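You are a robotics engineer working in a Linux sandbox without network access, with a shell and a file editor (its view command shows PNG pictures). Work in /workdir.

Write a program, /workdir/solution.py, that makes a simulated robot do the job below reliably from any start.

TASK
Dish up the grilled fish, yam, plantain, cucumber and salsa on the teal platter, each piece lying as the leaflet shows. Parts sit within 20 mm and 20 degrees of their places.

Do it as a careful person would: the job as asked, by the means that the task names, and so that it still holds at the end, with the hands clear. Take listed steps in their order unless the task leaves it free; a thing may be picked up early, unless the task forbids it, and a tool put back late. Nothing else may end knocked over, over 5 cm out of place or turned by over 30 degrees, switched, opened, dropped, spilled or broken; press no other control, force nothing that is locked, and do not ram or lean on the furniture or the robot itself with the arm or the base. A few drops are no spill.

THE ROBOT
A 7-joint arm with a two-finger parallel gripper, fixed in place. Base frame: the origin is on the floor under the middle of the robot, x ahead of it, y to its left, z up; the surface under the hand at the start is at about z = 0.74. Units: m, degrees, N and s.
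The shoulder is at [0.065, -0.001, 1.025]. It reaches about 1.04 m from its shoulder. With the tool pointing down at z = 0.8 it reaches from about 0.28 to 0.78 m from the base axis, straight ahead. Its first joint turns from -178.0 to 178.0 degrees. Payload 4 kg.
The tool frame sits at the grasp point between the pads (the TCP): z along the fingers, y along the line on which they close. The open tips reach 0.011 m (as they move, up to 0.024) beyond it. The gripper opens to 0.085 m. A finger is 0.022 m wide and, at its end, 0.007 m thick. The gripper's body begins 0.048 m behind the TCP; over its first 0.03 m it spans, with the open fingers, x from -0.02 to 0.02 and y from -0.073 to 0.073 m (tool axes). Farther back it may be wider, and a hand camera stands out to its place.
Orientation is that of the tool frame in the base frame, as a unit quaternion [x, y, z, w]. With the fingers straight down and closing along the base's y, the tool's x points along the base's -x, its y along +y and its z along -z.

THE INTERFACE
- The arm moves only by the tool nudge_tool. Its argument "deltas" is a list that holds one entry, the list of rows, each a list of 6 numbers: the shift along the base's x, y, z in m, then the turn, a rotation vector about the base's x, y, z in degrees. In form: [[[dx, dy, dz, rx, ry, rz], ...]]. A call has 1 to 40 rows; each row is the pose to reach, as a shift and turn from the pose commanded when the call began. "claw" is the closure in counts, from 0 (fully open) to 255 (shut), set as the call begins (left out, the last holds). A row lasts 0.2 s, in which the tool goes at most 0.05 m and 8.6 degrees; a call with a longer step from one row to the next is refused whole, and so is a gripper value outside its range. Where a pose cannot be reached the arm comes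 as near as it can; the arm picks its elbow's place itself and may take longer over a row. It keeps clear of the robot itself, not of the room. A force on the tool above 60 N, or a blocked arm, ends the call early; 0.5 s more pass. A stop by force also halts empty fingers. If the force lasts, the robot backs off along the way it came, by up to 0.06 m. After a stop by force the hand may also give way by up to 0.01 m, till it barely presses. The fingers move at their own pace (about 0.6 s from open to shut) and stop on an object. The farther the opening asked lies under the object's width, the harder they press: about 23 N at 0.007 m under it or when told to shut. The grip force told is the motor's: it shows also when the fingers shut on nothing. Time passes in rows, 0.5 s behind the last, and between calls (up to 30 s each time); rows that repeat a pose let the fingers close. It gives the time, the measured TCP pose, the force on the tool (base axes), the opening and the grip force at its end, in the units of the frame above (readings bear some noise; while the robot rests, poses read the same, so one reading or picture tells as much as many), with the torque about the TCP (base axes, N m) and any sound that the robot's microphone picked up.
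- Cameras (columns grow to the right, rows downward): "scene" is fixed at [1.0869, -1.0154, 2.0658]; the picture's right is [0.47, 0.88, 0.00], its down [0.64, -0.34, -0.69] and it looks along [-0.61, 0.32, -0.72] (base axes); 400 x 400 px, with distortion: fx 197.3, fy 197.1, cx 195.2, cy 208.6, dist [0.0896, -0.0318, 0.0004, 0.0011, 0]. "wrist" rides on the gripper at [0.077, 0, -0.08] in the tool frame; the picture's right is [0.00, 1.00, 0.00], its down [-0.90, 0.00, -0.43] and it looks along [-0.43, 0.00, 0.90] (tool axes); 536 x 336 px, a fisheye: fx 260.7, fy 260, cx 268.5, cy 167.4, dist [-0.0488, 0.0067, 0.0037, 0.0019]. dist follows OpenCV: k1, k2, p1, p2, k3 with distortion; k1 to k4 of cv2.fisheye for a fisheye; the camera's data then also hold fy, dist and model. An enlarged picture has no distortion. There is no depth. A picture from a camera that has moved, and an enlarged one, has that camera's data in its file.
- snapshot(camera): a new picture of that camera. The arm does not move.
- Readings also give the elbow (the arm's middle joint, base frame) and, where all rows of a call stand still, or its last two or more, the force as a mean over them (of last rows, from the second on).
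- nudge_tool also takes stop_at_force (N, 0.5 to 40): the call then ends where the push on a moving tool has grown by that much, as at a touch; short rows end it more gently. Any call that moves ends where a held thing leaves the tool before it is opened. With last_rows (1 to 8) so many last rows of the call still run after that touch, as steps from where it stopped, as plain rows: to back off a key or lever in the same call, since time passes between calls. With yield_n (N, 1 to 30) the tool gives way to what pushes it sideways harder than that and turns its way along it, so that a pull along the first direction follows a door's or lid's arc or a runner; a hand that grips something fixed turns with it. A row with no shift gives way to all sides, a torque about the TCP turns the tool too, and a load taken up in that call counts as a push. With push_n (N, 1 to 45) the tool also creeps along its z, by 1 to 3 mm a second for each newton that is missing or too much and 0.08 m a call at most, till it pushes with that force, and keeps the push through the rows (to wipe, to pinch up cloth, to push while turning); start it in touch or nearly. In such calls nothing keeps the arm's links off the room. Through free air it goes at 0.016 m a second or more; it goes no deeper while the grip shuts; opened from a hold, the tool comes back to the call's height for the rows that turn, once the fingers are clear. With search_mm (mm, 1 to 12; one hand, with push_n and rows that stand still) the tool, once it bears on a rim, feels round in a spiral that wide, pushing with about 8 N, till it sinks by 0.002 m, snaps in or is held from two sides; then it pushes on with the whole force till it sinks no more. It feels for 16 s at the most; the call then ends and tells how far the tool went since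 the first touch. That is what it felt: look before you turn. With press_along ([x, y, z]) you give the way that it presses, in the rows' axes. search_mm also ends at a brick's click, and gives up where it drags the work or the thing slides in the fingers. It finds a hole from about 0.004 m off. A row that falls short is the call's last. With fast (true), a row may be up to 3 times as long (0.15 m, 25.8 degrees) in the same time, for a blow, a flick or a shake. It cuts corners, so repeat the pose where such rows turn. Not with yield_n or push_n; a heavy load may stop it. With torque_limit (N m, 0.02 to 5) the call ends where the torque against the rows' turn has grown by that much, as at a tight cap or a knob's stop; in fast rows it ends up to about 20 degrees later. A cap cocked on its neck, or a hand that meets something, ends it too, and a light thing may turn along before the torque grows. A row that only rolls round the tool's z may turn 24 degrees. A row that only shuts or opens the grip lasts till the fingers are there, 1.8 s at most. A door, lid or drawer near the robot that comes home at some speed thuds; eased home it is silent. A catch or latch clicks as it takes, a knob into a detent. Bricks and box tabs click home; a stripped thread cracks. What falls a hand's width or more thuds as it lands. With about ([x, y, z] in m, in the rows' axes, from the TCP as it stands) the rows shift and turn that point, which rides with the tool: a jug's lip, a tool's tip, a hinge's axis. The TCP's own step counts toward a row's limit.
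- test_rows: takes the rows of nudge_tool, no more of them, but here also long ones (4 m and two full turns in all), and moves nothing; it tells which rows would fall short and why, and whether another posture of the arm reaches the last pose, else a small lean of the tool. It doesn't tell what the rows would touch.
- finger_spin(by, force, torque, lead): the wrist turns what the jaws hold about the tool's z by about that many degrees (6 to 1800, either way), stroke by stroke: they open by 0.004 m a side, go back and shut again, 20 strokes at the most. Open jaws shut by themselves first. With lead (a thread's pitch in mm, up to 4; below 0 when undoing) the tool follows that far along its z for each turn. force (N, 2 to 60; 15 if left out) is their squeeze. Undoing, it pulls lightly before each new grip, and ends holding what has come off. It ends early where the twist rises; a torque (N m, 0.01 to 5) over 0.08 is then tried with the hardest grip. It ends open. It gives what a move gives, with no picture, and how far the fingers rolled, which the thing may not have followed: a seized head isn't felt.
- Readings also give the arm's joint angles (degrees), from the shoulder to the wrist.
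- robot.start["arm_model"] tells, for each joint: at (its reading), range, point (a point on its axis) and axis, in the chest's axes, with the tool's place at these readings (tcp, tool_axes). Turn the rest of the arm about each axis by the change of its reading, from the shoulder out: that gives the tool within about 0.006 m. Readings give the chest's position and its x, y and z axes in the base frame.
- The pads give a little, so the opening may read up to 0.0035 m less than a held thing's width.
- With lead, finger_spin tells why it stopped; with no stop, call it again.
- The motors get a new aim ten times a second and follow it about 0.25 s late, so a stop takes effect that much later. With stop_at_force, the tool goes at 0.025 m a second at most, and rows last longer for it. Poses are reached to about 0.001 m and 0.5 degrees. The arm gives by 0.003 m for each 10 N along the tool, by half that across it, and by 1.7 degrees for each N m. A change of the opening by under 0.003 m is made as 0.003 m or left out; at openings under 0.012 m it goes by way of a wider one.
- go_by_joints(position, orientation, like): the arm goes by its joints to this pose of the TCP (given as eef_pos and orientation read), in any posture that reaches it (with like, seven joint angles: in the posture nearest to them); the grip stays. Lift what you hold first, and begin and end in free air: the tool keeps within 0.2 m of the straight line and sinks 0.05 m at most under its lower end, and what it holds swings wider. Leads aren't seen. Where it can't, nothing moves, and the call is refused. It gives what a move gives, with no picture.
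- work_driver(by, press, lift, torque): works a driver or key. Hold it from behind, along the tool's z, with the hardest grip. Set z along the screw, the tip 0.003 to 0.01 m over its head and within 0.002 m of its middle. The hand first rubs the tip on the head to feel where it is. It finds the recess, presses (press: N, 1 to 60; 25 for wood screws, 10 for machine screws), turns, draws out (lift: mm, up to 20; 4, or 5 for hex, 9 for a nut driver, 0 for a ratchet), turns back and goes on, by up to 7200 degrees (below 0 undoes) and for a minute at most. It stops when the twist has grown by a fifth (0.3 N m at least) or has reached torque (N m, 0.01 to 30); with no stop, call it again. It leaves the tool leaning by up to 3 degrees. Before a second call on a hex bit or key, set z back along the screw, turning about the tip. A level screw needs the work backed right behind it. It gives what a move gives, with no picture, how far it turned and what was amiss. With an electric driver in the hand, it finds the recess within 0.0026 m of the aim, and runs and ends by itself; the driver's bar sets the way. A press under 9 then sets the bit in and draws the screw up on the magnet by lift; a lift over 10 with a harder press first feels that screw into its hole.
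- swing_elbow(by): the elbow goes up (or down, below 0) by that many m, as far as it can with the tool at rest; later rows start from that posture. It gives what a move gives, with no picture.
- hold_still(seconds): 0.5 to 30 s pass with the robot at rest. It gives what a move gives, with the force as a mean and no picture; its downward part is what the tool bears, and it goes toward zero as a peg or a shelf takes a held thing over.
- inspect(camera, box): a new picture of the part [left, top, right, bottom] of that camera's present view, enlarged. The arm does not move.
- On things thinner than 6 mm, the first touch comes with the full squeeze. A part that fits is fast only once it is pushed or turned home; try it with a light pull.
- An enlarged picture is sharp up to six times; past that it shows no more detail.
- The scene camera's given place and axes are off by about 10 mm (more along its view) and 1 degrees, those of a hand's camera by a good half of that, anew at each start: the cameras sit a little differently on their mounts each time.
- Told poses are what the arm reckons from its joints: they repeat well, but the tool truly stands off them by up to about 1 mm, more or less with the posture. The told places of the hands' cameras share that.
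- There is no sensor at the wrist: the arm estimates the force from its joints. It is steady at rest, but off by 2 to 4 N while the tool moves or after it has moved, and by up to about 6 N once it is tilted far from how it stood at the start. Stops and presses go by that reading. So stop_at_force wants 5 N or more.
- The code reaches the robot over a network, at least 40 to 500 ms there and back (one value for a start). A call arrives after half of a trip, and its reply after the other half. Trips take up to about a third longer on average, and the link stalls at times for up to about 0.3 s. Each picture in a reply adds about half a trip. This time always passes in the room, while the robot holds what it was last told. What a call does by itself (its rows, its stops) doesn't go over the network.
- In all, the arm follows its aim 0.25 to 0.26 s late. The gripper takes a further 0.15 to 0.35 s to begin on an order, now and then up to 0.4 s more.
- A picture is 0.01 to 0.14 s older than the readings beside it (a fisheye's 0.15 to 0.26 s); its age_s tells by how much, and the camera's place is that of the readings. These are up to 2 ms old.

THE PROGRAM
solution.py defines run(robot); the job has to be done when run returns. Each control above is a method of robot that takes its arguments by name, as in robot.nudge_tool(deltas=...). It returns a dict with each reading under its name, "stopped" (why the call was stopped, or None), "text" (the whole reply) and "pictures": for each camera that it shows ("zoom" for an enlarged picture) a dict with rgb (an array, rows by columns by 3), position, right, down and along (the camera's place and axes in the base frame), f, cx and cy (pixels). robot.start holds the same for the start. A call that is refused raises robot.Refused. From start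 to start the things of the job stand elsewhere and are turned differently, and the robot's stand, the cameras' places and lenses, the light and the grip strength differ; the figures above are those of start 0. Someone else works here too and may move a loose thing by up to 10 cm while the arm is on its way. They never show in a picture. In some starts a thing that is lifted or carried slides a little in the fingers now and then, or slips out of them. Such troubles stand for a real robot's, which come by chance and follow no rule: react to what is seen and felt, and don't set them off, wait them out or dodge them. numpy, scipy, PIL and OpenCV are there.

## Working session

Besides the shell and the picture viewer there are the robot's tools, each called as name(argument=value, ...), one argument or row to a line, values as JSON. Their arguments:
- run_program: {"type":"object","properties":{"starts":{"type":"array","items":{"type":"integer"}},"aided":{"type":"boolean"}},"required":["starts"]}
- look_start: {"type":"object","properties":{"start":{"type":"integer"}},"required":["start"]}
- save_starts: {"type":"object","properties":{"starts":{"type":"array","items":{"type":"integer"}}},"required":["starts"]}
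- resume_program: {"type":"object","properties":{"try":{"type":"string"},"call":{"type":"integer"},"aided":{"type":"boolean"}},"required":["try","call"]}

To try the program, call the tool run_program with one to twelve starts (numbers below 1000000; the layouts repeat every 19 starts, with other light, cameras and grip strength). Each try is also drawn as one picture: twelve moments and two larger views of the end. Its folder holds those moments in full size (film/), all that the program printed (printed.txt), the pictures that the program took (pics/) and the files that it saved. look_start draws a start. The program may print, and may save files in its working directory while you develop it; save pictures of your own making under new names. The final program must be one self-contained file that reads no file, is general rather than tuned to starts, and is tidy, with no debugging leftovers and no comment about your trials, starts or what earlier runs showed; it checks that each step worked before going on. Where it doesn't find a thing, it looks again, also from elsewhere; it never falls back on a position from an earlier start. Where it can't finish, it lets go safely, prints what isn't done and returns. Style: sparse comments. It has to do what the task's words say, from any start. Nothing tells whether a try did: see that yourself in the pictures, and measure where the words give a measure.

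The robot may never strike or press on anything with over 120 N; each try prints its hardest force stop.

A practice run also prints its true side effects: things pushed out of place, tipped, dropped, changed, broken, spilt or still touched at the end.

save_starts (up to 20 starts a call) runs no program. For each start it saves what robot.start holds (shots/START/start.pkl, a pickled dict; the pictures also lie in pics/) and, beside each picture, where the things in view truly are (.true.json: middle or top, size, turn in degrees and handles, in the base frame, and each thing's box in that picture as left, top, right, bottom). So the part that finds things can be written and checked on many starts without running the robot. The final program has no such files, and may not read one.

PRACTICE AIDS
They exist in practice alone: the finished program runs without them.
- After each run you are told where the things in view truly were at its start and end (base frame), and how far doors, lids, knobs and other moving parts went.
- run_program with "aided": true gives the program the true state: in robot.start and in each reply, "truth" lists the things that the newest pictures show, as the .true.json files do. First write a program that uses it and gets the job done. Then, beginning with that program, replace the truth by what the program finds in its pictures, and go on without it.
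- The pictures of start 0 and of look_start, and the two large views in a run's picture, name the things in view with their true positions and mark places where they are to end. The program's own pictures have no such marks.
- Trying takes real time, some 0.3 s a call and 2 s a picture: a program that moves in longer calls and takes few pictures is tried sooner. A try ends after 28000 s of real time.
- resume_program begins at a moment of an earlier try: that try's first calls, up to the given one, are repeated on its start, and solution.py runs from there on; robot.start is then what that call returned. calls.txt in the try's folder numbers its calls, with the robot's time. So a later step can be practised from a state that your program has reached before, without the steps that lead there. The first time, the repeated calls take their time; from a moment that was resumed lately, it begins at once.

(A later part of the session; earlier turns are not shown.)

View /workdir/tmp/l.png

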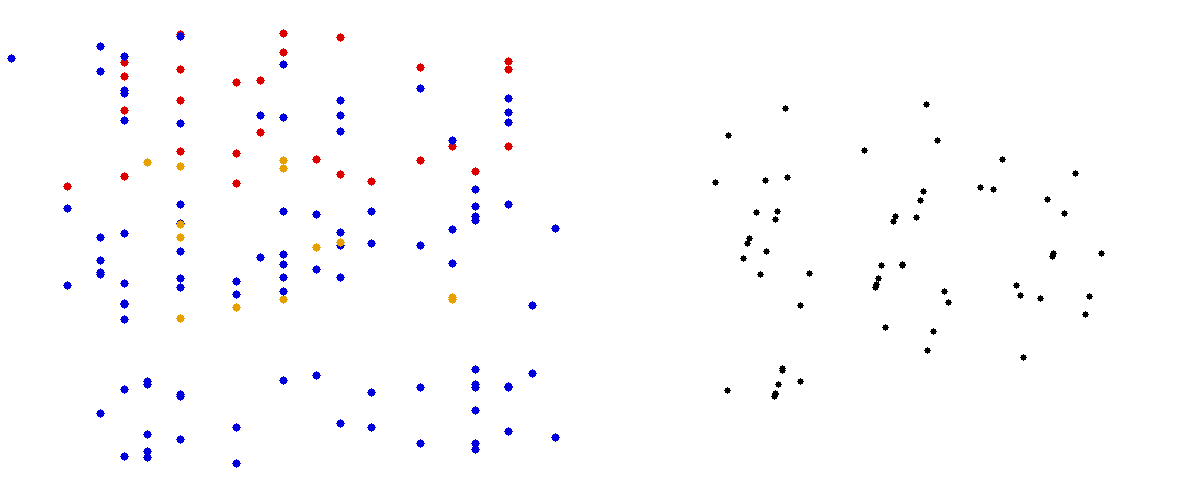

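```bash
cd /workdir; ls; ls src tmp runs; cat tmp/build.sh; cat src/a_model.py src/b_vision.py
```

```text
pics
runs
shots
solution.py
src
start0
tmp
runs:
002_start1
003_start1
004_start1
005_start1
006_start0
006_start1
006_start10
006_start11
006_start2
006_start3
006_start4
006_start5
006_start6
006_start7
006_start8
006_start9
007_start0
007_start12
007_start13
007_start14
007_start15
007_start17
007_start18
007_start2
007_start5
007_start7
007_start8
007_start9
008_start3
009_start3
010_start3
011_start1
012_start1
013_start1
014_start1
015_start0
015_start14
015_start18
015_start3
016_start18
017_start18
018_start18
019_start18
020_start18
021_start18
022_start0
022_start18
023_start0
023_start18
024_start1
024_start18
025_start0
025_start1
025_start18
025_start2
026_start18
027_start18

src:
a_model.py
b_vision.py
c_table.py
d_plan.py
e_arm.py
f_job.py

tmp:
build.sh
c.py
cal0.py
cal1.py
cals.pkl
cals7.pkl
collect.py
core.py
data.py
debug.py
det.py
dish.py
exp_head.py
h.py
h2.py
held.sh
ims.pkl
l.png
leaf.py
lf.py
lfall.py
lib.py
m.py
med.png
ov.py
p1.py
p2.py
rows.pkl
s.png
show.py
shp.py
sol.py
t.py
tune.py
v0.py
vw.py
w0.png
w1.png
w1.py
w2.py
z.png
#!/bin/sh
cd /workdir; cat src/[a-z]_*.py > solution.py
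[ "$1" = final ] || cat tmp/debug.py >> solution.py
python -m pyflakes solution.py 2>/dev/null; python -c "import solution"; rm -rf __pycache__; wc -l solution.py
"""Dish up fish, salsa, cucumber, plantain and yam on the teal platter as the leaflet shows.

Lengths are in m and angles in degrees. A pose on the table is (x, y, yaw).
"""
from collections import Counter
from contextlib import suppress
from dataclasses import dataclass, field, replace
from itertools import product, takewhile

import cv2
import numpy as np
from scipy.optimize import least_squares
from scipy.spatial.transform import Rotation

TABLE_Z = 0.74
RING = (0.1115, 0.0)
RING_RADIUS, POT_RIM_RADIUS = 0.0305, 0.0275

# The leaflet's steps, in the platter's frame: x toward the ring. A fish's x runs from head to tail.
RECIPE = (
    [("fish", (-0.061, y, 0.0)) for y in (0.0385, -0.0385)]
    + [("salsa", (*RING, 0.0))]
    + [("cucumber", (0.066, y, 0.0)) for y in (0.047, -0.047)]
    + [("plantain", (x, -0.095, 52.0)) for x in (-0.118, -0.059, 0.0, 0.059, 0.118)]
    + [("yam", (x, 0.0945, 0.0)) for x in (-0.1065, -0.0355, 0.0355, 0.1065)]
)
NEEDED = Counter(kind for kind, _ in RECIPE)


def wrap(angle, period=360.0):
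    return (angle + period / 2) % period - period / 2


def unit(angle):
    return np.stack([np.cos(np.radians(angle)), np.sin(np.radians(angle))], -1)


def turned(points, yaw):
    c, s = unit(yaw)
    return np.asarray(points, float) @ np.array([[c, s], [-s, c]])


def to_world(pose, points):
    return turned(points, pose[2]) + pose[:2]


def to_local(pose, points):
    return turned(np.asarray(points) - pose[:2], -pose[2])


def at_height(points, z):
    points = np.asarray(points, float)
    return np.concatenate([points, np.broadcast_to(z, points.shape[:-1])[..., None]], -1)


def resampled(corners, spacing):
    loop = np.vstack([corners, corners[:1]])
    along = np.r_[0, np.cumsum(np.linalg.norm(np.diff(loop, axis=0), axis=1))]
    stops = np.linspace(0, along[-1], 4 * int(along[-1] / spacing / 4), endpoint=False)
    return np.c_[np.interp(stops, along, loop[:, 0]), np.interp(stops, along, loop[:, 1])]


def oval(length, width):
    return resampled(unit(np.arange(0, 360, 3)) * [length / 2, width / 2], 0.003)


def rounded_box(length, width, radius):
    arcs = [np.sign(unit(a + 45)) * [length / 2 - radius, width / 2 - radius]
            + radius * unit(np.arange(a, a + 91, 10)) for a in (0, 90, 180, 270)]
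    return resampled(np.vstack(arcs), 0.006)


def fish_outline():
    x = [87.5, 79, 66, 56, 46, 34, 20, 3, -17, -35, -52, -66, -78, -84, -87.5]
    y = [19.5, 18, 11.5, 7.5, 9.5, 15.5, 22, 26.5, 28.5, 27.5, 24, 18.5, 11, 5.5, 0]
    side = np.c_[x, y] / 1000
    return resampled(np.vstack([side, side[-2::-1] * [1, -1], [[0.083, 0]]]), 0.004)


def normals(outline):
    tangent = np.roll(outline, -1, 0) - np.roll(outline, 1, 0)
    return tangent[:, ::-1] * [1, -1] / np.linalg.norm(tangent, axis=1, keepdims=True)


@dataclass
class Shape:
    outline: np.ndarray
    height: float
    edge_z: float          # height of the outline that the camera sees
    period: float          # turn after which it looks the same; 0 if round
    floor: float = 0.0     # dishes: height of the floor
    wall: float = 0.0      # dishes: how far the wall slopes inward
    least: float = 0.0     # food: the edge score that it takes to believe in a new piece
    width: float = 0.0     # food: between the pads
    squeeze: float = 0.0035  # food: how far under that width the fingers are sent
    grip_x: float = 0.0
    tip_z: float = 0.004   # food: height of the fingertips in the grip


FOOD = {
    "fish": Shape(fish_outline(), 0.023, 0.010, 360, least=0.55, width=0.056, grip_x=-0.015),
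    "salsa": Shape(oval(0.058, 0.058), 0.042, 0.0405, 0, least=0.48, width=0.0575, tip_z=0.019),
    "cucumber": Shape(oval(0.034, 0.034), 0.016, 0.016, 0, least=0.55, width=0.034, squeeze=0.0027),
    "plantain": Shape(oval(0.052, 0.029), 0.017, 0.016, 180, least=0.55, width=0.029),
    "yam": Shape(oval(0.046, 0.046), 0.018, 0.017, 0, least=0.48, width=0.046),
}
DISHES = {
    "platter": Shape(rounded_box(0.358, 0.268, 0.042), 0.018, 0.016, 180, floor=0.006, wall=0.009),
    "white tray": Shape(rounded_box(0.225, 0.310, 0.018), 0.013, 0.012, 180, floor=0.004),
    "red tray": Shape(rounded_box(0.225, 0.310, 0.018), 0.013, 0.012, 180, floor=0.004),
}
SHAPES = {**FOOD, **DISHES}

# The leaflet stands on its front edge, which gives its pose, and leans back toward +y.
LEAFLET_HALF, LEAFLET_DEPTH, LEAFLET_HEIGHT, LEAFLET_SLOPE = 0.21, 0.193, 0.265, 1.8


def inside(outline, point):
    """Distance of the point from the outline, positive within."""
    return cv2.pointPolygonTest(outline.astype(np.float32), tuple(map(float, point)), True)


# ---------------------------------------------------------------- seeing

def tip_reach(opening):
    """How far the fingertips stand beyond the TCP."""
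    return np.sqrt(0.057 ** 2 - (opening / 2 - 0.005) ** 2) - 0.032


def sample(image, pixels):
    flat = pixels.reshape(-1, pixels.shape[-2], 2).astype(np.float32)
    found = cv2.remap(image, flat, None, cv2.INTER_LINEAR)
    return found.reshape(pixels.shape[:-1] + image.shape[2:])


class View:
    """A picture of the hand's camera. The mount corrects its told place: shift and turn."""

    def __init__(self, picture, reading, mount):
        self.picture = picture
        self.rgb = np.ascontiguousarray(picture["rgb"][..., :3])
        self.tool_at = np.array(reading["eef_pos"])
        self.tool_axes = Rotation.from_quat(reading["orientation"]).as_matrix()
        self.opening = reading["gripper_width"]
        self.aim(mount)

    def aim(self, mount):
        told = np.array([self.picture[axis] for axis in ("right", "down", "along")])
        self.origin = self.picture["position"] + mount[:3] @ told
        self.axes = Rotation.from_rotvec(mount[3:6]).as_matrix() @ told

    def grain(self, z):
        """Size of a pixel at this height under the camera."""
        return abs(self.origin[2] - z) / self.picture["f"]

    def project(self, points):
        lens = self.picture
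        ray = (points - self.origin) @ self.axes.T
        across = np.hypot(ray[..., 0], ray[..., 1]) + 1e-12
        angle = np.minimum(np.arctan2(across, ray[..., 2]), 1.4)
        bent = angle * np.polyval([*lens["dist"][::-1], 1], angle ** 2) / across
        return ray[..., :2] * bent[..., None] * [lens["f"], lens["fy"]] + [lens["cx"], lens["cy"]]

    def sees(self, points, pixels=None):
        """Which points lie in the picture and not behind the gripper."""
        pixels = self.project(points) if pixels is None else pixels
        rows, columns = self.rgb.shape[:2]
        x, y = pixels[..., 0] - columns / 2, pixels[..., 1] - rows / 2
        seen = (np.hypot(x, y) < columns / 2 - 8) & (np.abs(y) < rows / 2 - 3)
        eye = (self.origin - self.tool_at) @ self.tool_axes
        ray = (points - self.origin) @ self.tool_axes
        for face in (0.013, 0.007, 0.0, -0.006, -0.012):
            scale = (face - eye[0]) / np.minimum(ray[..., 0], -1e-6)
            side = np.abs(eye[1] + scale * ray[..., 1]) - self.opening / 2
            behind = tip_reach(self.opening) - eye[2] - scale * ray[..., 2]
            finger = (behind > -0.003) & (side > -0.003) & (side < 0.013 + 0.4 * behind)
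            seen &= ~(finger | (behind > 0.045))
        return seen


class Plan:
    """A square of a level plane as a view shows it, from straight above."""

    def __init__(self, view, centre, half, z, cell):
        steps = np.arange(-round(half / cell), round(half / cell) + 1) * cell
        self.corner, self.cell = np.asarray(centre[:2]) + steps[0], cell
        points = at_height(np.stack(np.meshgrid(steps, steps), -1) + centre[:2], z)
        pixels = view.project(points)
        self.seen = view.sees(points, pixels)
        self.grain = view.grain(z)
        blur = max(0.4, 0.45 * cell / self.grain)
        self.rgb = sample(cv2.GaussianBlur(view.rgb.astype(np.float32), (0, 0), blur), pixels)

    def cells(self, points):
        return (points - self.corner) / self.cell

    def edges(self, lightness, faint):
        """Edge strength (0 to 1) times the doubled direction, as two channels."""
        spread = max(0.0009, 0.55 * self.grain)
        lab = cv2.cvtColor(self.rgb / 255, cv2.COLOR_RGB2Lab) * np.float32([lightness, 1, 1])
        lab = cv2.GaussianBlur(lab, (0, 0), spread / self.cell) * (spread / self.cell / 8)
        gx, gy = cv2.Sobel(lab, -1, 1, 0), cv2.Sobel(lab, -1, 0, 1)
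        xx, yy, xy = (gx * gx).sum(2), (gy * gy).sum(2), (gx * gy).sum(2)
        strength = np.sqrt(xx + yy) + 1e-6
        crest = np.maximum(strength - 0.8 * cv2.GaussianBlur(strength, (0, 0), 0.003 / self.cell), 0)
        crest *= cv2.erode(self.seen.astype(np.uint8), np.ones((3, 3)))
        return np.dstack([xx - yy, 2 * xy]) * (crest / (crest + faint) / strength ** 2)[..., None]


def tints(rgb):
    """Redness, yellowness and brightness."""
    logs = np.log(rgb + 8)
    return logs[..., 0] - logs[..., 1], logs[..., 1] - logs[..., 2], rgb.max(-1)


def doubled(directions):
    x, y = directions[..., 0], directions[..., 1]
    return np.stack([x * x - y * y, 2 * x * y], -1)


def fit_outline(view, kind, pose, base, spans):
    """Lay a shape that stands at height base onto the edges near pose.

    Gives the pose, how well the edges follow it (0 to 1) and the share of it that is in view.
    """
    shape, pose = SHAPES[kind], np.array(pose, float)
    z = base + shape.edge_z
    size = np.linalg.norm(shape.outline, axis=1).max()
    dish = kind in DISHES
    plan = Plan(view, pose, size + 1.5 * spans[0] + 0.02, z, 0.0015 if dish else 0.001)
    edges = plan.edges(0, 0.5) if dish else plan.edges(0.6, 0.3)
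    points, outward = shape.outline, normals(shape.outline)
    shift = np.zeros_like(points)
    if kind == "salsa":
        points, outward = np.vstack([points, 0.87 * points]), np.vstack([outward, outward])
        shift = np.zeros_like(points)
    elif kind in ("plantain", "yam"):
        # The foot shows on the side that faces the camera.
        toward = (view.origin[:2] - pose[:2]) * (shape.edge_z - 0.001) / (view.origin[2] - base)
        near = turned(outward, pose[2]) @ toward > 0.3 * np.linalg.norm(toward)
        points, outward = np.vstack([points, points[near]]), np.vstack([outward, outward[near]])
        shift = np.vstack([shift, np.tile(toward, (near.sum(), 1))])
    seen = view.sees(at_height(to_world(pose, points) + shift, z))
    if seen.mean() < 0.1:
        return pose, 0.0, seen.mean()
    points, outward, shift = points[seen], outward[seen], shift[seen]
    grid = np.linspace(-1, 1, 9)
    moves = np.stack(np.meshgrid(grid, grid), -1).reshape(-1, 2)
    first = pose.copy()
    for span in spans:
        trials = []
        for turn in grid * np.degrees(span / size) if shape.period else [0.0]:
            places = pose[:2] + span * moves
            cells = plan.cells(turned(points, pose[2] + turn) + shift + places[:, None])
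            match = (sample(edges, cells) * doubled(turned(outward, pose[2] + turn))).sum(-1).mean(-1)
            merit = match - 2 * np.linalg.norm(places - first[:2], axis=1) * dish
            best = np.argmax(merit)
            trials.append((merit[best], match[best], *places[best], pose[2] + turn))
        _, score, *pose = max(trials)
        pose = np.array(pose)
    if kind == "salsa":
        centre, contrast = fit_circle(view, pose, POT_RIM_RADIUS, z, 0.004)
        if contrast > 0.4:
            pose[:2] = centre
    return pose, score, seen.mean()


def end_for_end(fish):
    """The pose of a fish with its body in the same place and its head at the other end."""
    return np.r_[to_world(fish, [-0.035, 0]), fish[2] + 180]


def colour_of(view, kind, pose, base):
    """Median tints within a piece."""
    shape = FOOD[kind]
    within = np.vstack([shape.outline * share for share in (0.25, 0.45, 0.65)])
    points = at_height(to_world(pose, within), base + shape.edge_z)
    return np.median(tints(np.float32(sample(view.rgb, view.project(points)[None])[0])), axis=1)


def could_be(kind, red, yellow, bright):
    glare = bright > 222
    if kind == "fish":
        return (red > 0.15 - 0.1 * glare) & (red < 0.65) & (yellow > 0.2 - 0.12 * glare) & (bright > 45)
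    if kind == "salsa":
        return (red > 0.25 - 0.15 * glare) & (bright > 70)
    if kind == "cucumber":
        return (red < 0.07) & (yellow - red > 0.02 - 0.04 * glare) & (bright > 100)
    if kind == "plantain":
        return (red < 0.6) & (yellow > 0.25 - 0.19 * glare) & (bright > 100)
    return (red > -0.1) & (red < 0.18) & (yellow > 0.04 - 0.05 * glare) & (yellow < 0.48) & (bright > 110)


def stamp(points, values, radius):
    """A correlation kernel with these values at these cells."""
    kernel = np.zeros((2 * radius + 1, 2 * radius + 1), np.float32)
    cells = np.round(points).astype(int) + radius
    np.add.at(kernel, (cells[:, 1], cells[:, 0]), values)
    return kernel


def correlate(image, kernel):
    return cv2.filter2D(np.float32(image), -1, kernel, borderType=cv2.BORDER_CONSTANT)


def candidates(view, kind, centre, half, base):
    """Rough poses at which edges and colour suggest a piece of this kind."""
    shape = FOOD[kind]
    cell = 0.003 if kind == "fish" else 0.002
    plan = Plan(view, centre, half, base + shape.edge_z, cell)
    edges = plan.edges(0.6, 0.3)
    colour = could_be(kind, *tints(plan.rgb)) & plan.seen
    colour = cv2.blur(np.float32(colour), (round(0.02 / cell),) * 2) > 0.45
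    radius = int(np.linalg.norm(shape.outline, axis=1).max() / cell) + 2
    yaws = np.arange(0, shape.period or 1, 6 if kind == "fish" else 15)
    scores = []
    for yaw in yaws:
        cells = turned(shape.outline, yaw) / cell
        weights = doubled(turned(normals(shape.outline), yaw)) / len(cells)
        scores.append(sum(correlate(edges[..., i], stamp(cells, weights[:, i], radius)) for i in (0, 1)))
    best = np.max(scores, 0) * colour
    peaks = np.argwhere((best == cv2.dilate(best, np.ones((11, 11)))) & (best > 0.2))
    peaks = sorted(map(tuple, peaks), key=lambda peak: -best[peak])[:14]
    return [np.r_[plan.corner + cell * np.array(peak[::-1]), yaws[np.argmax([s[peak] for s in scores])]]
            for peak in peaks]


def dish_colour(kind, red, yellow, bright):
    if kind == "platter":
        return (red < 0.03) & (yellow < 0.17) & (bright < 175)
    if kind == "white tray":
        return (red < 0.12) & (yellow < 0.19) & (bright > 125)
    return red - yellow > 0.1


def mosaic(views, z, tests):
    """Join the views into a map of each colour test: 1 where it holds, -1 where not, 0 unseen."""
    centre = np.mean([view.origin for view in views], axis=0)
    plans = [Plan(view, centre, 0.8, z, 0.004) for view in views]
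    count = np.maximum(np.sum([plan.seen for plan in plans], 0), 1)
    colours = [tints(plan.rgb) for plan in plans]
    maps = [sum(plan.seen * (2.0 * test(*colour) - 1) for plan, colour in zip(plans, colours)) / count
            for test in tests]
    return plans[0], maps


def best_pose(plan, parts, yaws):
    """The pose at which the parts (map, points, weight) score most, and that score."""
    radius = int(max(np.linalg.norm(points, axis=1).max() for _, points, _ in parts) / plan.cell) + 2
    found = []
    for yaw in yaws:
        score = sum(correlate(image, stamp(turned(points, yaw) / plan.cell, weight / len(points), radius))
                    for image, points, weight in parts)
        _, top, _, cell = cv2.minMaxLoc(score)
        found.append((top, *(plan.corner + plan.cell * np.array(cell)), yaw))
    score, *pose = max(found)
    return np.array(pose), score


def find_dish(views, kind, table_z):
    shape = DISHES[kind]
    plan, (colour,) = mosaic(views, table_z + shape.edge_z, [lambda *tint: dish_colour(kind, *tint)])
    outward = normals(shape.outline)
    within = np.vstack([shape.outline - depth * outward for depth in (0.004, 0.01, 0.02, 0.04)])
    around = np.vstack([shape.outline + depth * outward for depth in (0.005, 0.011)])
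    return best_pose(plan, [(colour, within, 0.55), (colour, around, -0.45)], np.arange(0, 180, 3))


def patch(x0, x1, y0, y1, spacing=0.005):
    grid = np.meshgrid(np.arange(x0, x1 + 1e-6, spacing), np.arange(y0, y1 + 1e-6, spacing))
    return np.stack(grid, -1).reshape(-1, 2)


def find_leaflet(views, table_z, behind):
    """Look for its pale foot and the two dark pictures over it; it faces away from behind."""
    plan, (grey, dark) = mosaic(views, table_z + 0.006, [lambda red, yellow, _: red + yellow < 0.36,
                                                        lambda _, __, bright: bright < 85])
    half = LEAFLET_HALF
    ends = np.vstack([patch(-half - 0.03, -half - 0.01, 0, 0.015), patch(half + 0.01, half + 0.03, 0, 0.015)])
    pictures = np.vstack([patch(-0.15, -0.04, 0.04, 0.1), patch(0.05, 0.15, 0.03, 0.11)])
    margins = np.vstack([patch(-half, half, 0.003, 0.008), patch(-0.005, 0.015, 0.01, 0.1)])
    parts = [(grey, patch(-half, half, 0.004, 0.02), 0.2), (grey, patch(-half, half, -0.02, -0.008), -0.2),
             (grey, ends, -0.1), (dark, pictures, 0.3), (dark, margins, -0.2)]
    return best_pose(plan, parts, behind - 90 + np.arange(-60, 61, 2))


def fit_circle(view, centre, radius, z, span):
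    """The centre, near this one, around which a thin bright or dark circle stands out most, and how much."""
    centres = centre[:2] + patch(-span, span, -span, span, 0.0005)
    circles = unit(np.arange(0, 360, 6)) * (radius + np.array([-0.004, 0, 0.004]))[:, None, None]
    seen = view.sees(at_height(centre[:2] + circles, z)).all(0)
    if seen.mean() < 0.4:
        return centre[:2], 0.0
    points = at_height(centres[:, None, None] + circles[:, seen], z)
    inner, middle, outer = np.log(sample(np.float32(view.rgb[..., 1]), view.project(points)) + 8).swapaxes(0, 1)
    ridge = np.minimum(middle - inner, middle - outer)
    furrow = np.minimum(inner - middle, outer - middle)
    contrast = np.maximum(np.tanh(3 * ridge).mean(-1), np.tanh(3 * furrow).mean(-1))
    return centres[np.argmax(contrast)], contrast.max()
```

```bash
cd /workdir; cat src/c_table.py src/d_plan.py
```

```text
# ---------------------------------------------------------------- what is known of the table

@dataclass(eq=False)
class Piece:
    kind: str
    pose: np.ndarray
    grain: float = np.inf  # size of a pixel in the view that gave the pose
    sightings: list = field(default_factory=list)
    misses: list = field(default_factory=list)  # hand poses that failed to take it

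    def covers(self, point, margin):
        return inside(FOOD[self.kind].outline, to_local(self.pose, point[:2])) > -margin


@dataclass
class Table:
    z: float = TABLE_Z
    mount: np.ndarray = field(default_factory=lambda: np.zeros(6))
    dishes: dict = field(default_factory=dict)
    leaflet: np.ndarray = None
    pieces: list = field(default_factory=list)

    def base(self, point):
        """Height of what a piece at this point lies on."""
        return self.z + max([0] + [DISHES[kind].floor for kind, pose in self.dishes.items()
                                   if inside(DISHES[kind].outline, to_local(pose, point[:2])) > 0])

    def count(self, kind):
        return sum(piece.kind == kind for piece in self.pieces)

    def slot(self, place):
        platter = self.dishes["platter"]
        return np.r_[to_world(platter, place[:2]), platter[2] + place[2]]

    def obstacles(self, without=None):
        """Points on everything that stands up from the table."""
        clouds = [np.zeros((0, 3))]
        for piece in self.pieces:
            if piece is not without:
                shape, base = FOOD[piece.kind], self.base(piece.pose)
                for share, z in ((1, shape.edge_z / 2), (1, shape.edge_z), (0.8, shape.height), (0.4, shape.height)):
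                    clouds.append(at_height(to_world(piece.pose, share * shape.outline), base + z))
        for kind, pose in self.dishes.items():
            shape = DISHES[kind]
            halfway = (shape.height + shape.floor) / 2
            for inset, z in ((0, halfway), (0, shape.height), (0.004, shape.height), (0.004 + shape.wall / 2, halfway)):
                clouds.append(at_height(to_world(pose, shape.outline - inset * normals(shape.outline)), self.z + z))
        if self.leaflet is not None:
            half, margin = LEAFLET_HALF + 0.012, 0.01
            top = patch(-half, half, -margin, LEAFLET_DEPTH + margin, 0.012)
            heights = np.minimum(LEAFLET_SLOPE * (top[:, 1] + margin), LEAFLET_HEIGHT) + margin
            clouds.append(at_height(to_world(self.leaflet, top), self.z + heights))
            ends = np.abs(top[:, 0]) > half - 0.01
            for share in np.arange(0.1, 1, 0.1):
                clouds.append(at_height(to_world(self.leaflet, top[ends]), self.z + share * heights[ends]))
        return np.vstack(clouds)

    def locate(self, kind, views):
        """Find a dish anew in these views; tells whether it was found."""
        rough, score = find_dish(views, kind, self.z)
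        fits = [(fit_outline(view, kind, rough, self.z, (0.018, 0.005, 0.0015)), view) for view in views]
        (pose, edges, share), view = max(fits, key=lambda fit: fit[0][1] * fit[0][2] ** 2)
        if score < 0.4 or edges < 0.25 or share < 0.5:
            return False
        if kind == "platter":
            floor = self.z + DISHES[kind].floor
            this, other = [fit_circle(view, to_world(pose, side * np.array(RING)), RING_RADIUS, floor, 0.008)[1]
                           for side in (1, -1)]
            if abs(this - other) < 0.12:
                return False
            pose[2] += 180 * (other > this)
        self.dishes[kind] = pose
        return True

    def shifted(self, kind, view):
        """Whether the view shows that the dish is no longer where it was."""
        _, edges, share = fit_outline(view, kind, self.dishes[kind], self.z, (0.002,))
        return share > 0.3 and edges < 0.15

    def in_sight(self, view, kind, pose):
        z = self.base(pose) + FOOD[kind].edge_z
        ray = np.linspace(view.origin, (*pose[:2], z), 40)
        if np.linalg.norm(pose[:2] - view.origin[:2]) > 1.1 * (view.origin[2] - z):
            return False
        if self.leaflet is not None:
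            x, y = to_local(self.leaflet, ray[:, :2]).T
            top = self.z + np.minimum(LEAFLET_SLOPE * (y + 0.01), LEAFLET_HEIGHT + 0.01)
            if np.any((np.abs(x) < LEAFLET_HALF + 0.015) & (y < LEAFLET_DEPTH) & (ray[:, 2] < top)):
                return False
        return view.sees(at_height(to_world(pose, FOOD[kind].outline), z)).mean() > 0.85

    def detect(self, view):
        """The pieces that this view shows. Those already known need less evidence."""
        found = []
        for kind, shape in FOOD.items():
            new = candidates(view, kind, view.origin, 1.3 * (view.origin[2] - self.z), self.z + 0.004)
            known = [piece.pose for piece in self.pieces if piece.kind == kind]
            for seed, credit in [(pose, 0) for pose in new] + [(pose, 0.12) for pose in known]:
                if not self.in_sight(view, kind, seed):
                    continue
                base = self.base(seed)
                pose, score, _ = fit_outline(view, kind, seed, base, (0.008, 0.003, 0.001))
                if score + credit < shape.least or not could_be(kind, *colour_of(view, kind, pose, base)):
                    continue
                if kind != "fish" or score > fit_outline(view, kind, end_for_end(pose), base, (0.008, 0.002))[1]:
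                    found.append((score - shape.least, Piece(kind, pose, view.grain(base))))
        kept = []
        for _, piece in sorted(found, key=lambda item: -item[0]):
            if not any(piece.covers(other.pose, 0.006) or other.covers(piece.pose, 0.006) for other in kept):
                kept.append(piece)
        return kept

    def update(self, view):
        """Bring the pieces in line with a view; gives those that it shows."""
        shown = []
        for seen in self.detect(view):
            same = [piece for piece in self.pieces if piece.kind == seen.kind and piece not in shown
                    and np.linalg.norm(piece.pose[:2] - seen.pose[:2]) < 0.024]
            piece = same[0] if same else seen
            if seen.grain < 1.3 * piece.grain or np.linalg.norm(piece.pose[:2] - seen.pose[:2]) > 0.004:
                piece.pose, piece.grain = seen.pose, seen.grain
            z = self.base(seen.pose) + FOOD[seen.kind].edge_z
            piece.sightings.append((view, view.project(at_height(seen.pose[:2], z))))
            shown.append(piece)
        self.pieces = shown + [piece for piece in self.pieces if piece not in shown
                               and not self.in_sight(view, piece.kind, piece.pose)
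                               and not any(other.covers(piece.pose, 0.003) for other in shown)]
        return shown

    def calibrate(self):
        """Find the camera's mount and the table's height at which all sightings of each piece agree."""
        marks = [piece for piece in self.pieces if len(piece.sightings) > 1]
        views = list({id(view): view for piece in marks for view, _ in piece.sightings}.values())
        heights = np.array([self.base(piece.pose) - self.z + FOOD[piece.kind].edge_z for piece in marks])
        scale = np.array([0.005, 0.005, 0.01, 0.01, 0.01, 0.01, 0.001])

        def misfit(values):
            for view in views:
                view.aim(values[:6] * scale[:6])
            points = at_height(values[7:].reshape(-1, 2) / 1000, TABLE_Z + values[6] * scale[6] + heights)
            errors = [view.project(point) - pixel for point, piece in zip(points, marks)
                      for view, pixel in piece.sightings]
            return np.r_[0.5 * values[:7], np.ravel(errors)]

        guess = np.r_[np.r_[self.mount, self.z - TABLE_Z] / scale, 1000 * np.ravel([p.pose[:2] for p in marks])]
        values = least_squares(misfit, guess, loss="soft_l1", f_scale=0.7, max_nfev=25).x
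        misfit(values)
        self.mount, self.z = values[:6] * scale[:6], TABLE_Z + values[6] * scale[6]
        for piece, place in zip(marks, values[7:].reshape(-1, 2)):
            piece.pose[:2] = place / 1000

# ---------------------------------------------------------------- planning
# A hand pose is (x, y, z, heading, lean): the heading is the way to the camera's side,
# and with a positive lean the fingers point that way.

SHOULDER = np.array([0.06, 0.0, 1.025])
UPPER_ARM, FOREARM, WRIST_TO_TCP = 0.4208, 0.3143, 0.3095
CAMERA_AT, CAMERA_ALONG = np.array([0.077, 0.0, -0.08]), np.array([-0.43, 0.0, 0.90])
OPEN = 0.0853
UP = np.array([0.0, 0.0, 1.0, 0.0, 0.0])


def azimuth(point):
    return np.degrees(np.arctan2(point[1], point[0] - SHOULDER[0]))


def radius_of(point):
    return np.linalg.norm(point[:2] - SHOULDER[:2])


def polar(radius, angle):
    return SHOULDER[:2] + radius * unit(angle)


def hand_axes(hand):
    (x, y), (c, s) = unit(hand[3]), unit(hand[4])
    return np.array([[c * x, y, s * x], [c * y, -x, s * y], [s, 0, -c]])


def leeway(hand):
    """How far within the arm's limits a pose is: 0 at a limit, 1 or more at ease."""
    fingers = hand_axes(hand)[:, 2]
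    wrist = hand[:3] - WRIST_TO_TCP * fingers
    distance, out = np.linalg.norm(wrist - SHOULDER), radius_of(wrist)
    droop = np.clip((distance ** 2 + FOREARM ** 2 - UPPER_ARM ** 2) / (2 * distance * FOREARM), -1, 1)
    pitch = np.arctan2(wrist[2] - SHOULDER[2], out) - np.arccos(droop)
    forearm = np.append(np.cos(pitch) * unit(azimuth(wrist)), np.sin(pitch))
    bend = np.degrees(np.arccos(np.clip(forearm @ fingers, -1, 1)))
    return min((0.728 - distance) / 0.04, (distance - 0.265) / 0.06, (out - 0.15) / 0.08,
               (115 - bend) / 20, (172 - abs(hand[3] - azimuth(wrist))) / 60)


def gap(local, boxes):
    """Least distance from the points to the boxes (x0, y0, z0, x1, y1, z1), mirrored in y."""
    if len(local) == 0:
        return np.inf
    local = np.column_stack([local[:, 0], np.abs(local[:, 1]), local[:, 2]])
    beyond = np.maximum(boxes[:, None, :3] - local, local - boxes[:, None, 3:])
    return (np.linalg.norm(np.maximum(beyond, 0), axis=2) + np.minimum(beyond.max(2), 0)).min()


def clearance(points, hand, opening, stroke=0.0):
    """Least distance of the points from the hand, whose fingers each close by the stroke."""
    tip, half = tip_reach(opening - 2 * stroke), opening / 2
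    boxes = np.array([
        [-0.011, half - stroke, tip - 0.04, 0.011, half + 0.007, tip],
        [-0.0075, half, tip - 0.04, 0.0075, half + 0.0145, tip - 0.006],
        [-0.02, -1, -0.08, 0.02, half + 0.033, tip - 0.038],
        [-0.02, -1, -0.08, 0.02, 0.073, -0.048],
        [-0.05, -1, -0.36, 0.05, 0.05, -0.078],
        [0.02, -1, -0.14, 0.105, 0.05, -0.055],
    ])
    local = (points - hand[:3]) @ hand_axes(hand)
    return gap(local[(np.abs(local[:, :2]) < [0.13, 0.1]).all(1)], boxes)


def near(points, centre, radius):
    """The points that a hand over the centre could meet; it may lean out farther higher up."""
    return points[np.linalg.norm(points[:, :2] - centre[:2], axis=1) < radius + 2 * (points[:, 2] - TABLE_Z)]


@dataclass
class Hold:
    """How a piece sits in the hand."""
    kind: str
    pose: np.ndarray       # under the TCP, with x along the heading
    depth: float           # from the TCP down to its foot
    lean: float
    width: float
    cost: float

    def hand_for(self, pose, base):
        heading = azimuth(pose) + wrap(pose[2] - self.pose[2] - azimuth(pose))
        return np.array([*(pose[:2] - turned(self.pose[:2], heading)), base + self.depth, heading, self.lean])

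    def under(self, hand):
        """The piece's pose and the height of its foot."""
        return np.r_[hand[:2] + turned(self.pose[:2], hand[3]), hand[3] + self.pose[2]], hand[2] - self.depth

    def clearance(self, points, hand):
        pose, foot = self.under(hand)
        shape = FOOD[self.kind]
        length, width = shape.outline.max(0)
        local = np.c_[to_local(pose, points[:, :2]), points[:, 2] - foot]
        return gap(local, np.array([[-length, -1, 0, length, width, shape.height]]))


def holds(kind):
    """The ways to hold a piece, the best first. Each choice comes with its cost."""
    shape = FOOD[kind]
    turns = {"fish": [(0, 0), (180, 0)],
             "plantain": [(0, 0), (90, 5), (75, 6), (105, 6), (60, 8), (120, 8)]}.get(kind, [(0, 0)])
    rises = {"salsa": [(0, 0)], "fish": [(0, 0), (0.002, 0.8)]}.get(
        kind, [(0, 0), (0.002, 0.8), (0.0045, 3), (0.007, 6.5)])
    shifts = [(0, 0)] if kind in ("salsa", "fish") else [(0, 0), (0.005, 2), (-0.005, 2)]
    found = []
    for (turn, awkward), (rise, shallow), (shift, lopsided), lean in product(turns, rises, shifts, range(-24, 49, 6)):
        width = shape.width if turn % 180 == 0 else np.ptp(turned(shape.outline, turn)[:, 1])
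        tip, (c, s) = tip_reach(width), unit(abs(lean))
        # Put the middle of the pad, at the height where it meets the piece, on the grip point.
        meets = max(shape.edge_z - shape.tip_z - rise - 0.003, 0.006)
        back = meets * s / c
        middle = (min(meets * c / max(s, 1e-6), 0.022 / c - back) - back) / 2
        ahead = shift + np.sign(lean) * (tip * s - 0.011 * c + middle)
        pose = np.r_[[ahead, 0] - turned([shape.grip_x, 0], turn), turn]
        cost = awkward + shallow + lopsided + (lean / 14 if lean > 0 else -lean / 9) * (2 if turn % 180 else 1)
        found.append(Hold(kind, pose, shape.tip_z + rise + tip * c + 0.011 * s, lean, width, cost))
    return sorted(found, key=lambda hold: hold.cost)


@dataclass
class Stance:
    hand: np.ndarray
    opening: float
    cost: float


NO_STANCE = Stance(None, OPEN, np.inf)


def risk(room):
    return 20 * np.exp(-room / 0.002)


def stances(hold, pose, base, heading=None):
    """The hand poses within reach that put the held piece at this pose, each with its effort."""
    for turn in np.arange(0, 360, FOOD[hold.kind].period or 10):
        hand = hold.hand_for(pose + [0, 0, turn], base)
        ease = min(leeway(hand), leeway(hand + 0.05 * UP))
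        twist = abs(hand[3] - (azimuth(hand) if heading is None else heading))
        if ease > 0.2:
            yield hand, 2 * max(0, 1 - ease) ** 2 + twist / 200


def taking(hold, piece, base, points):
    best = NO_STANCE
    for hand, effort in stances(hold, piece.pose, base):
        effort += sum(5 * np.exp(-np.sum(((hand - miss)[2:] / [0.004, 15, 9]) ** 2)) for miss in piece.misses)
        for play in (0.01, 0.007, 0.005, 0.0035):
            if effort + risk(play) < best.cost:
                opening = min(hold.width + 2 * play, OPEN)
                room = clearance(points, hand, opening, play)
                if room > 0.0005 and effort + risk(play) + risk(room) < best.cost:
                    best = Stance(hand, opening, effort + risk(play) + risk(room))
    return best


def leaving(hold, target, base, points, heading=None):
    best = NO_STANCE
    for hand, effort in stances(hold, target, base, heading):
        room = clearance(points, hand, hold.width) if effort < best.cost else 0
        for play in (0.005, 0.003) if room > 0.001 else ():
            opening = min(hold.width + 2 * play, OPEN)
            cost = effort + risk(room) + 0.2 * (risk(play) + risk(clearance(points, hand, opening, play)))
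            if cost < best.cost:
                best = Stance(hand, opening, cost)
    return best


@dataclass
class Transfer:
    piece: Piece
    target: np.ndarray
    cost: float
    hold: Hold = None
    take: Stance = None


def plan_transfer(table, piece, target, limit=np.inf):
    """The hold that serves best both to take the piece and to leave it at the target."""
    points = table.obstacles(without=piece)
    here, there = near(points, piece.pose, 0.09), near(points, target, 0.09)
    best = Transfer(piece, target, limit)
    for hold in holds(piece.kind):
        if hold.cost > best.cost:
            break
        take = taking(hold, piece, table.base(piece.pose), here)
        if hold.cost + take.cost < best.cost:
            cost = hold.cost + take.cost + leaving(hold, target, table.base(target), there).cost
            if cost < best.cost:
                best = Transfer(piece, target, cost, hold, take)
    return best


def plan_parking(table, piece, target, limit=np.inf):
    """A transfer to a free spot on a tray, from which the piece can go on to the target, if it has one."""
    points = table.obstacles(without=piece)
    spots = []
    for kind, pose in table.dishes.items():
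        length, width = DISHES[kind].outline.max(0) - 0.03
        for place, turn in product(patch(-length, length, -width, width, 0.0165), (0, 90, 180, 270)):
            spot = np.r_[to_world(pose, place), pose[2] + turn]
            if turn < (FOOD[piece.kind].period or 1) and (kind != "platter" or len(table.dishes) == 1):
                room = room_at(piece.kind, spot, near(points, spot, 0.1))
                if room > 0.008:
                    spots.append((abs(radius_of(spot) - 0.55) / 10 - min(room, 0.03), spot))
    best = Transfer(piece, target, limit)
    for _, spot in sorted(spots, key=lambda item: item[0])[:8]:
        first = plan_transfer(table, piece, spot, best.cost - 3)
        if first.hold and target is not None:
            others = replace(table, pieces=[other for other in table.pieces if other is not piece])
            first.cost += plan_transfer(others, Piece(piece.kind, spot), target, best.cost).cost
        if first.hold and first.cost + 2 < best.cost:
            best = replace(first, cost=first.cost + 2)
    return best


def room_at(kind, pose, points):
    """The gap, seen from above, between a piece at this pose and the points."""
    local = to_local(pose, points[:, :2])
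    outline = FOOD[kind].outline
    local = local[(np.abs(local) < outline.max(0) + 0.03).all(1)]
    if len(local) == 0:
        return 0.03
    offsets = local[:, None] - outline
    distances = np.linalg.norm(offsets, axis=2)
    nearest = distances.argmin(1)
    side = (offsets[np.arange(len(local)), nearest] * normals(outline)[nearest]).sum(1)
    return (distances.min(1) * np.sign(side)).min()


def steps_between(start, end, shift, turn):
    return max(np.linalg.norm(end[:3] - start[:3]) / shift, np.linalg.norm(end[3:] - start[3:]) / turn)


def route(start, goal, points, opening, hold=None):
    """Corners of the lowest clear way from start to a pose at or straight above the goal."""
    def clear(a, b):
        for hand in np.linspace(a, b, int(steps_between(a, b, 0.012, 6)) + 2):
            if leeway(hand) < 0 or clearance(points, hand, opening) < 0.008:
                return False
            if hold and hold.clearance(near(points, hand, 0.1), hand) < 0.014:
                return False
        return True

    lowest = min(start[2], goal[2]) if hold is None else max(start[2], goal[2]) + 0.015
    for level in lowest + np.array([0, 0.008, 0.016, 0.025, 0.04, 0.07, 0.12, 0.2, 0.3]):
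        first, last = (end + max(level - end[2], 0) * UP for end in (start, goal))
        if not clear(first, first) or not clear(last, last):
            continue
        middle = (first + last) / 2
        chord, arc = radius_of(middle), (radius_of(first) + radius_of(last)) / 2
        if clear(first, last):
            return [first, last]
        for radius in (arc, chord - 0.05, chord - 0.1, chord - 0.18, arc + 0.08):
            via = np.r_[polar(radius, (azimuth(first) + azimuth(last)) / 2), middle[2:]]
            if clear(first, via) and clear(via, last):
                return [first, via, last]
    return None


def vantage(point, distance, heading, lean, points):
    """A clear pose, near this heading and lean, from which the camera sees the point above the fingers."""
    wishes = product(azimuth(point) + np.arange(-150, 151, 10), range(-12, 61, 6), (1, 1.25, 0.8))
    wishes = [(heading, lean, 1), *wishes]
    sight = CAMERA_ALONG + [0.06, 0, 0.03]
    for turn, tilt, scale in sorted(wishes, key=lambda wish: abs(wish[0] - heading) / 4 + abs(wish[1] - lean)
                                    + 80 * abs(wish[2] - 1)):
        hand = np.array([*point, turn, tilt])
        hand[:3] -= hand_axes(hand) @ (CAMERA_AT + scale * distance * sight)
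        if leeway(hand) > 0.2 and clearance(points, hand, OPEN) > 0.015:
            return hand
    return None
```

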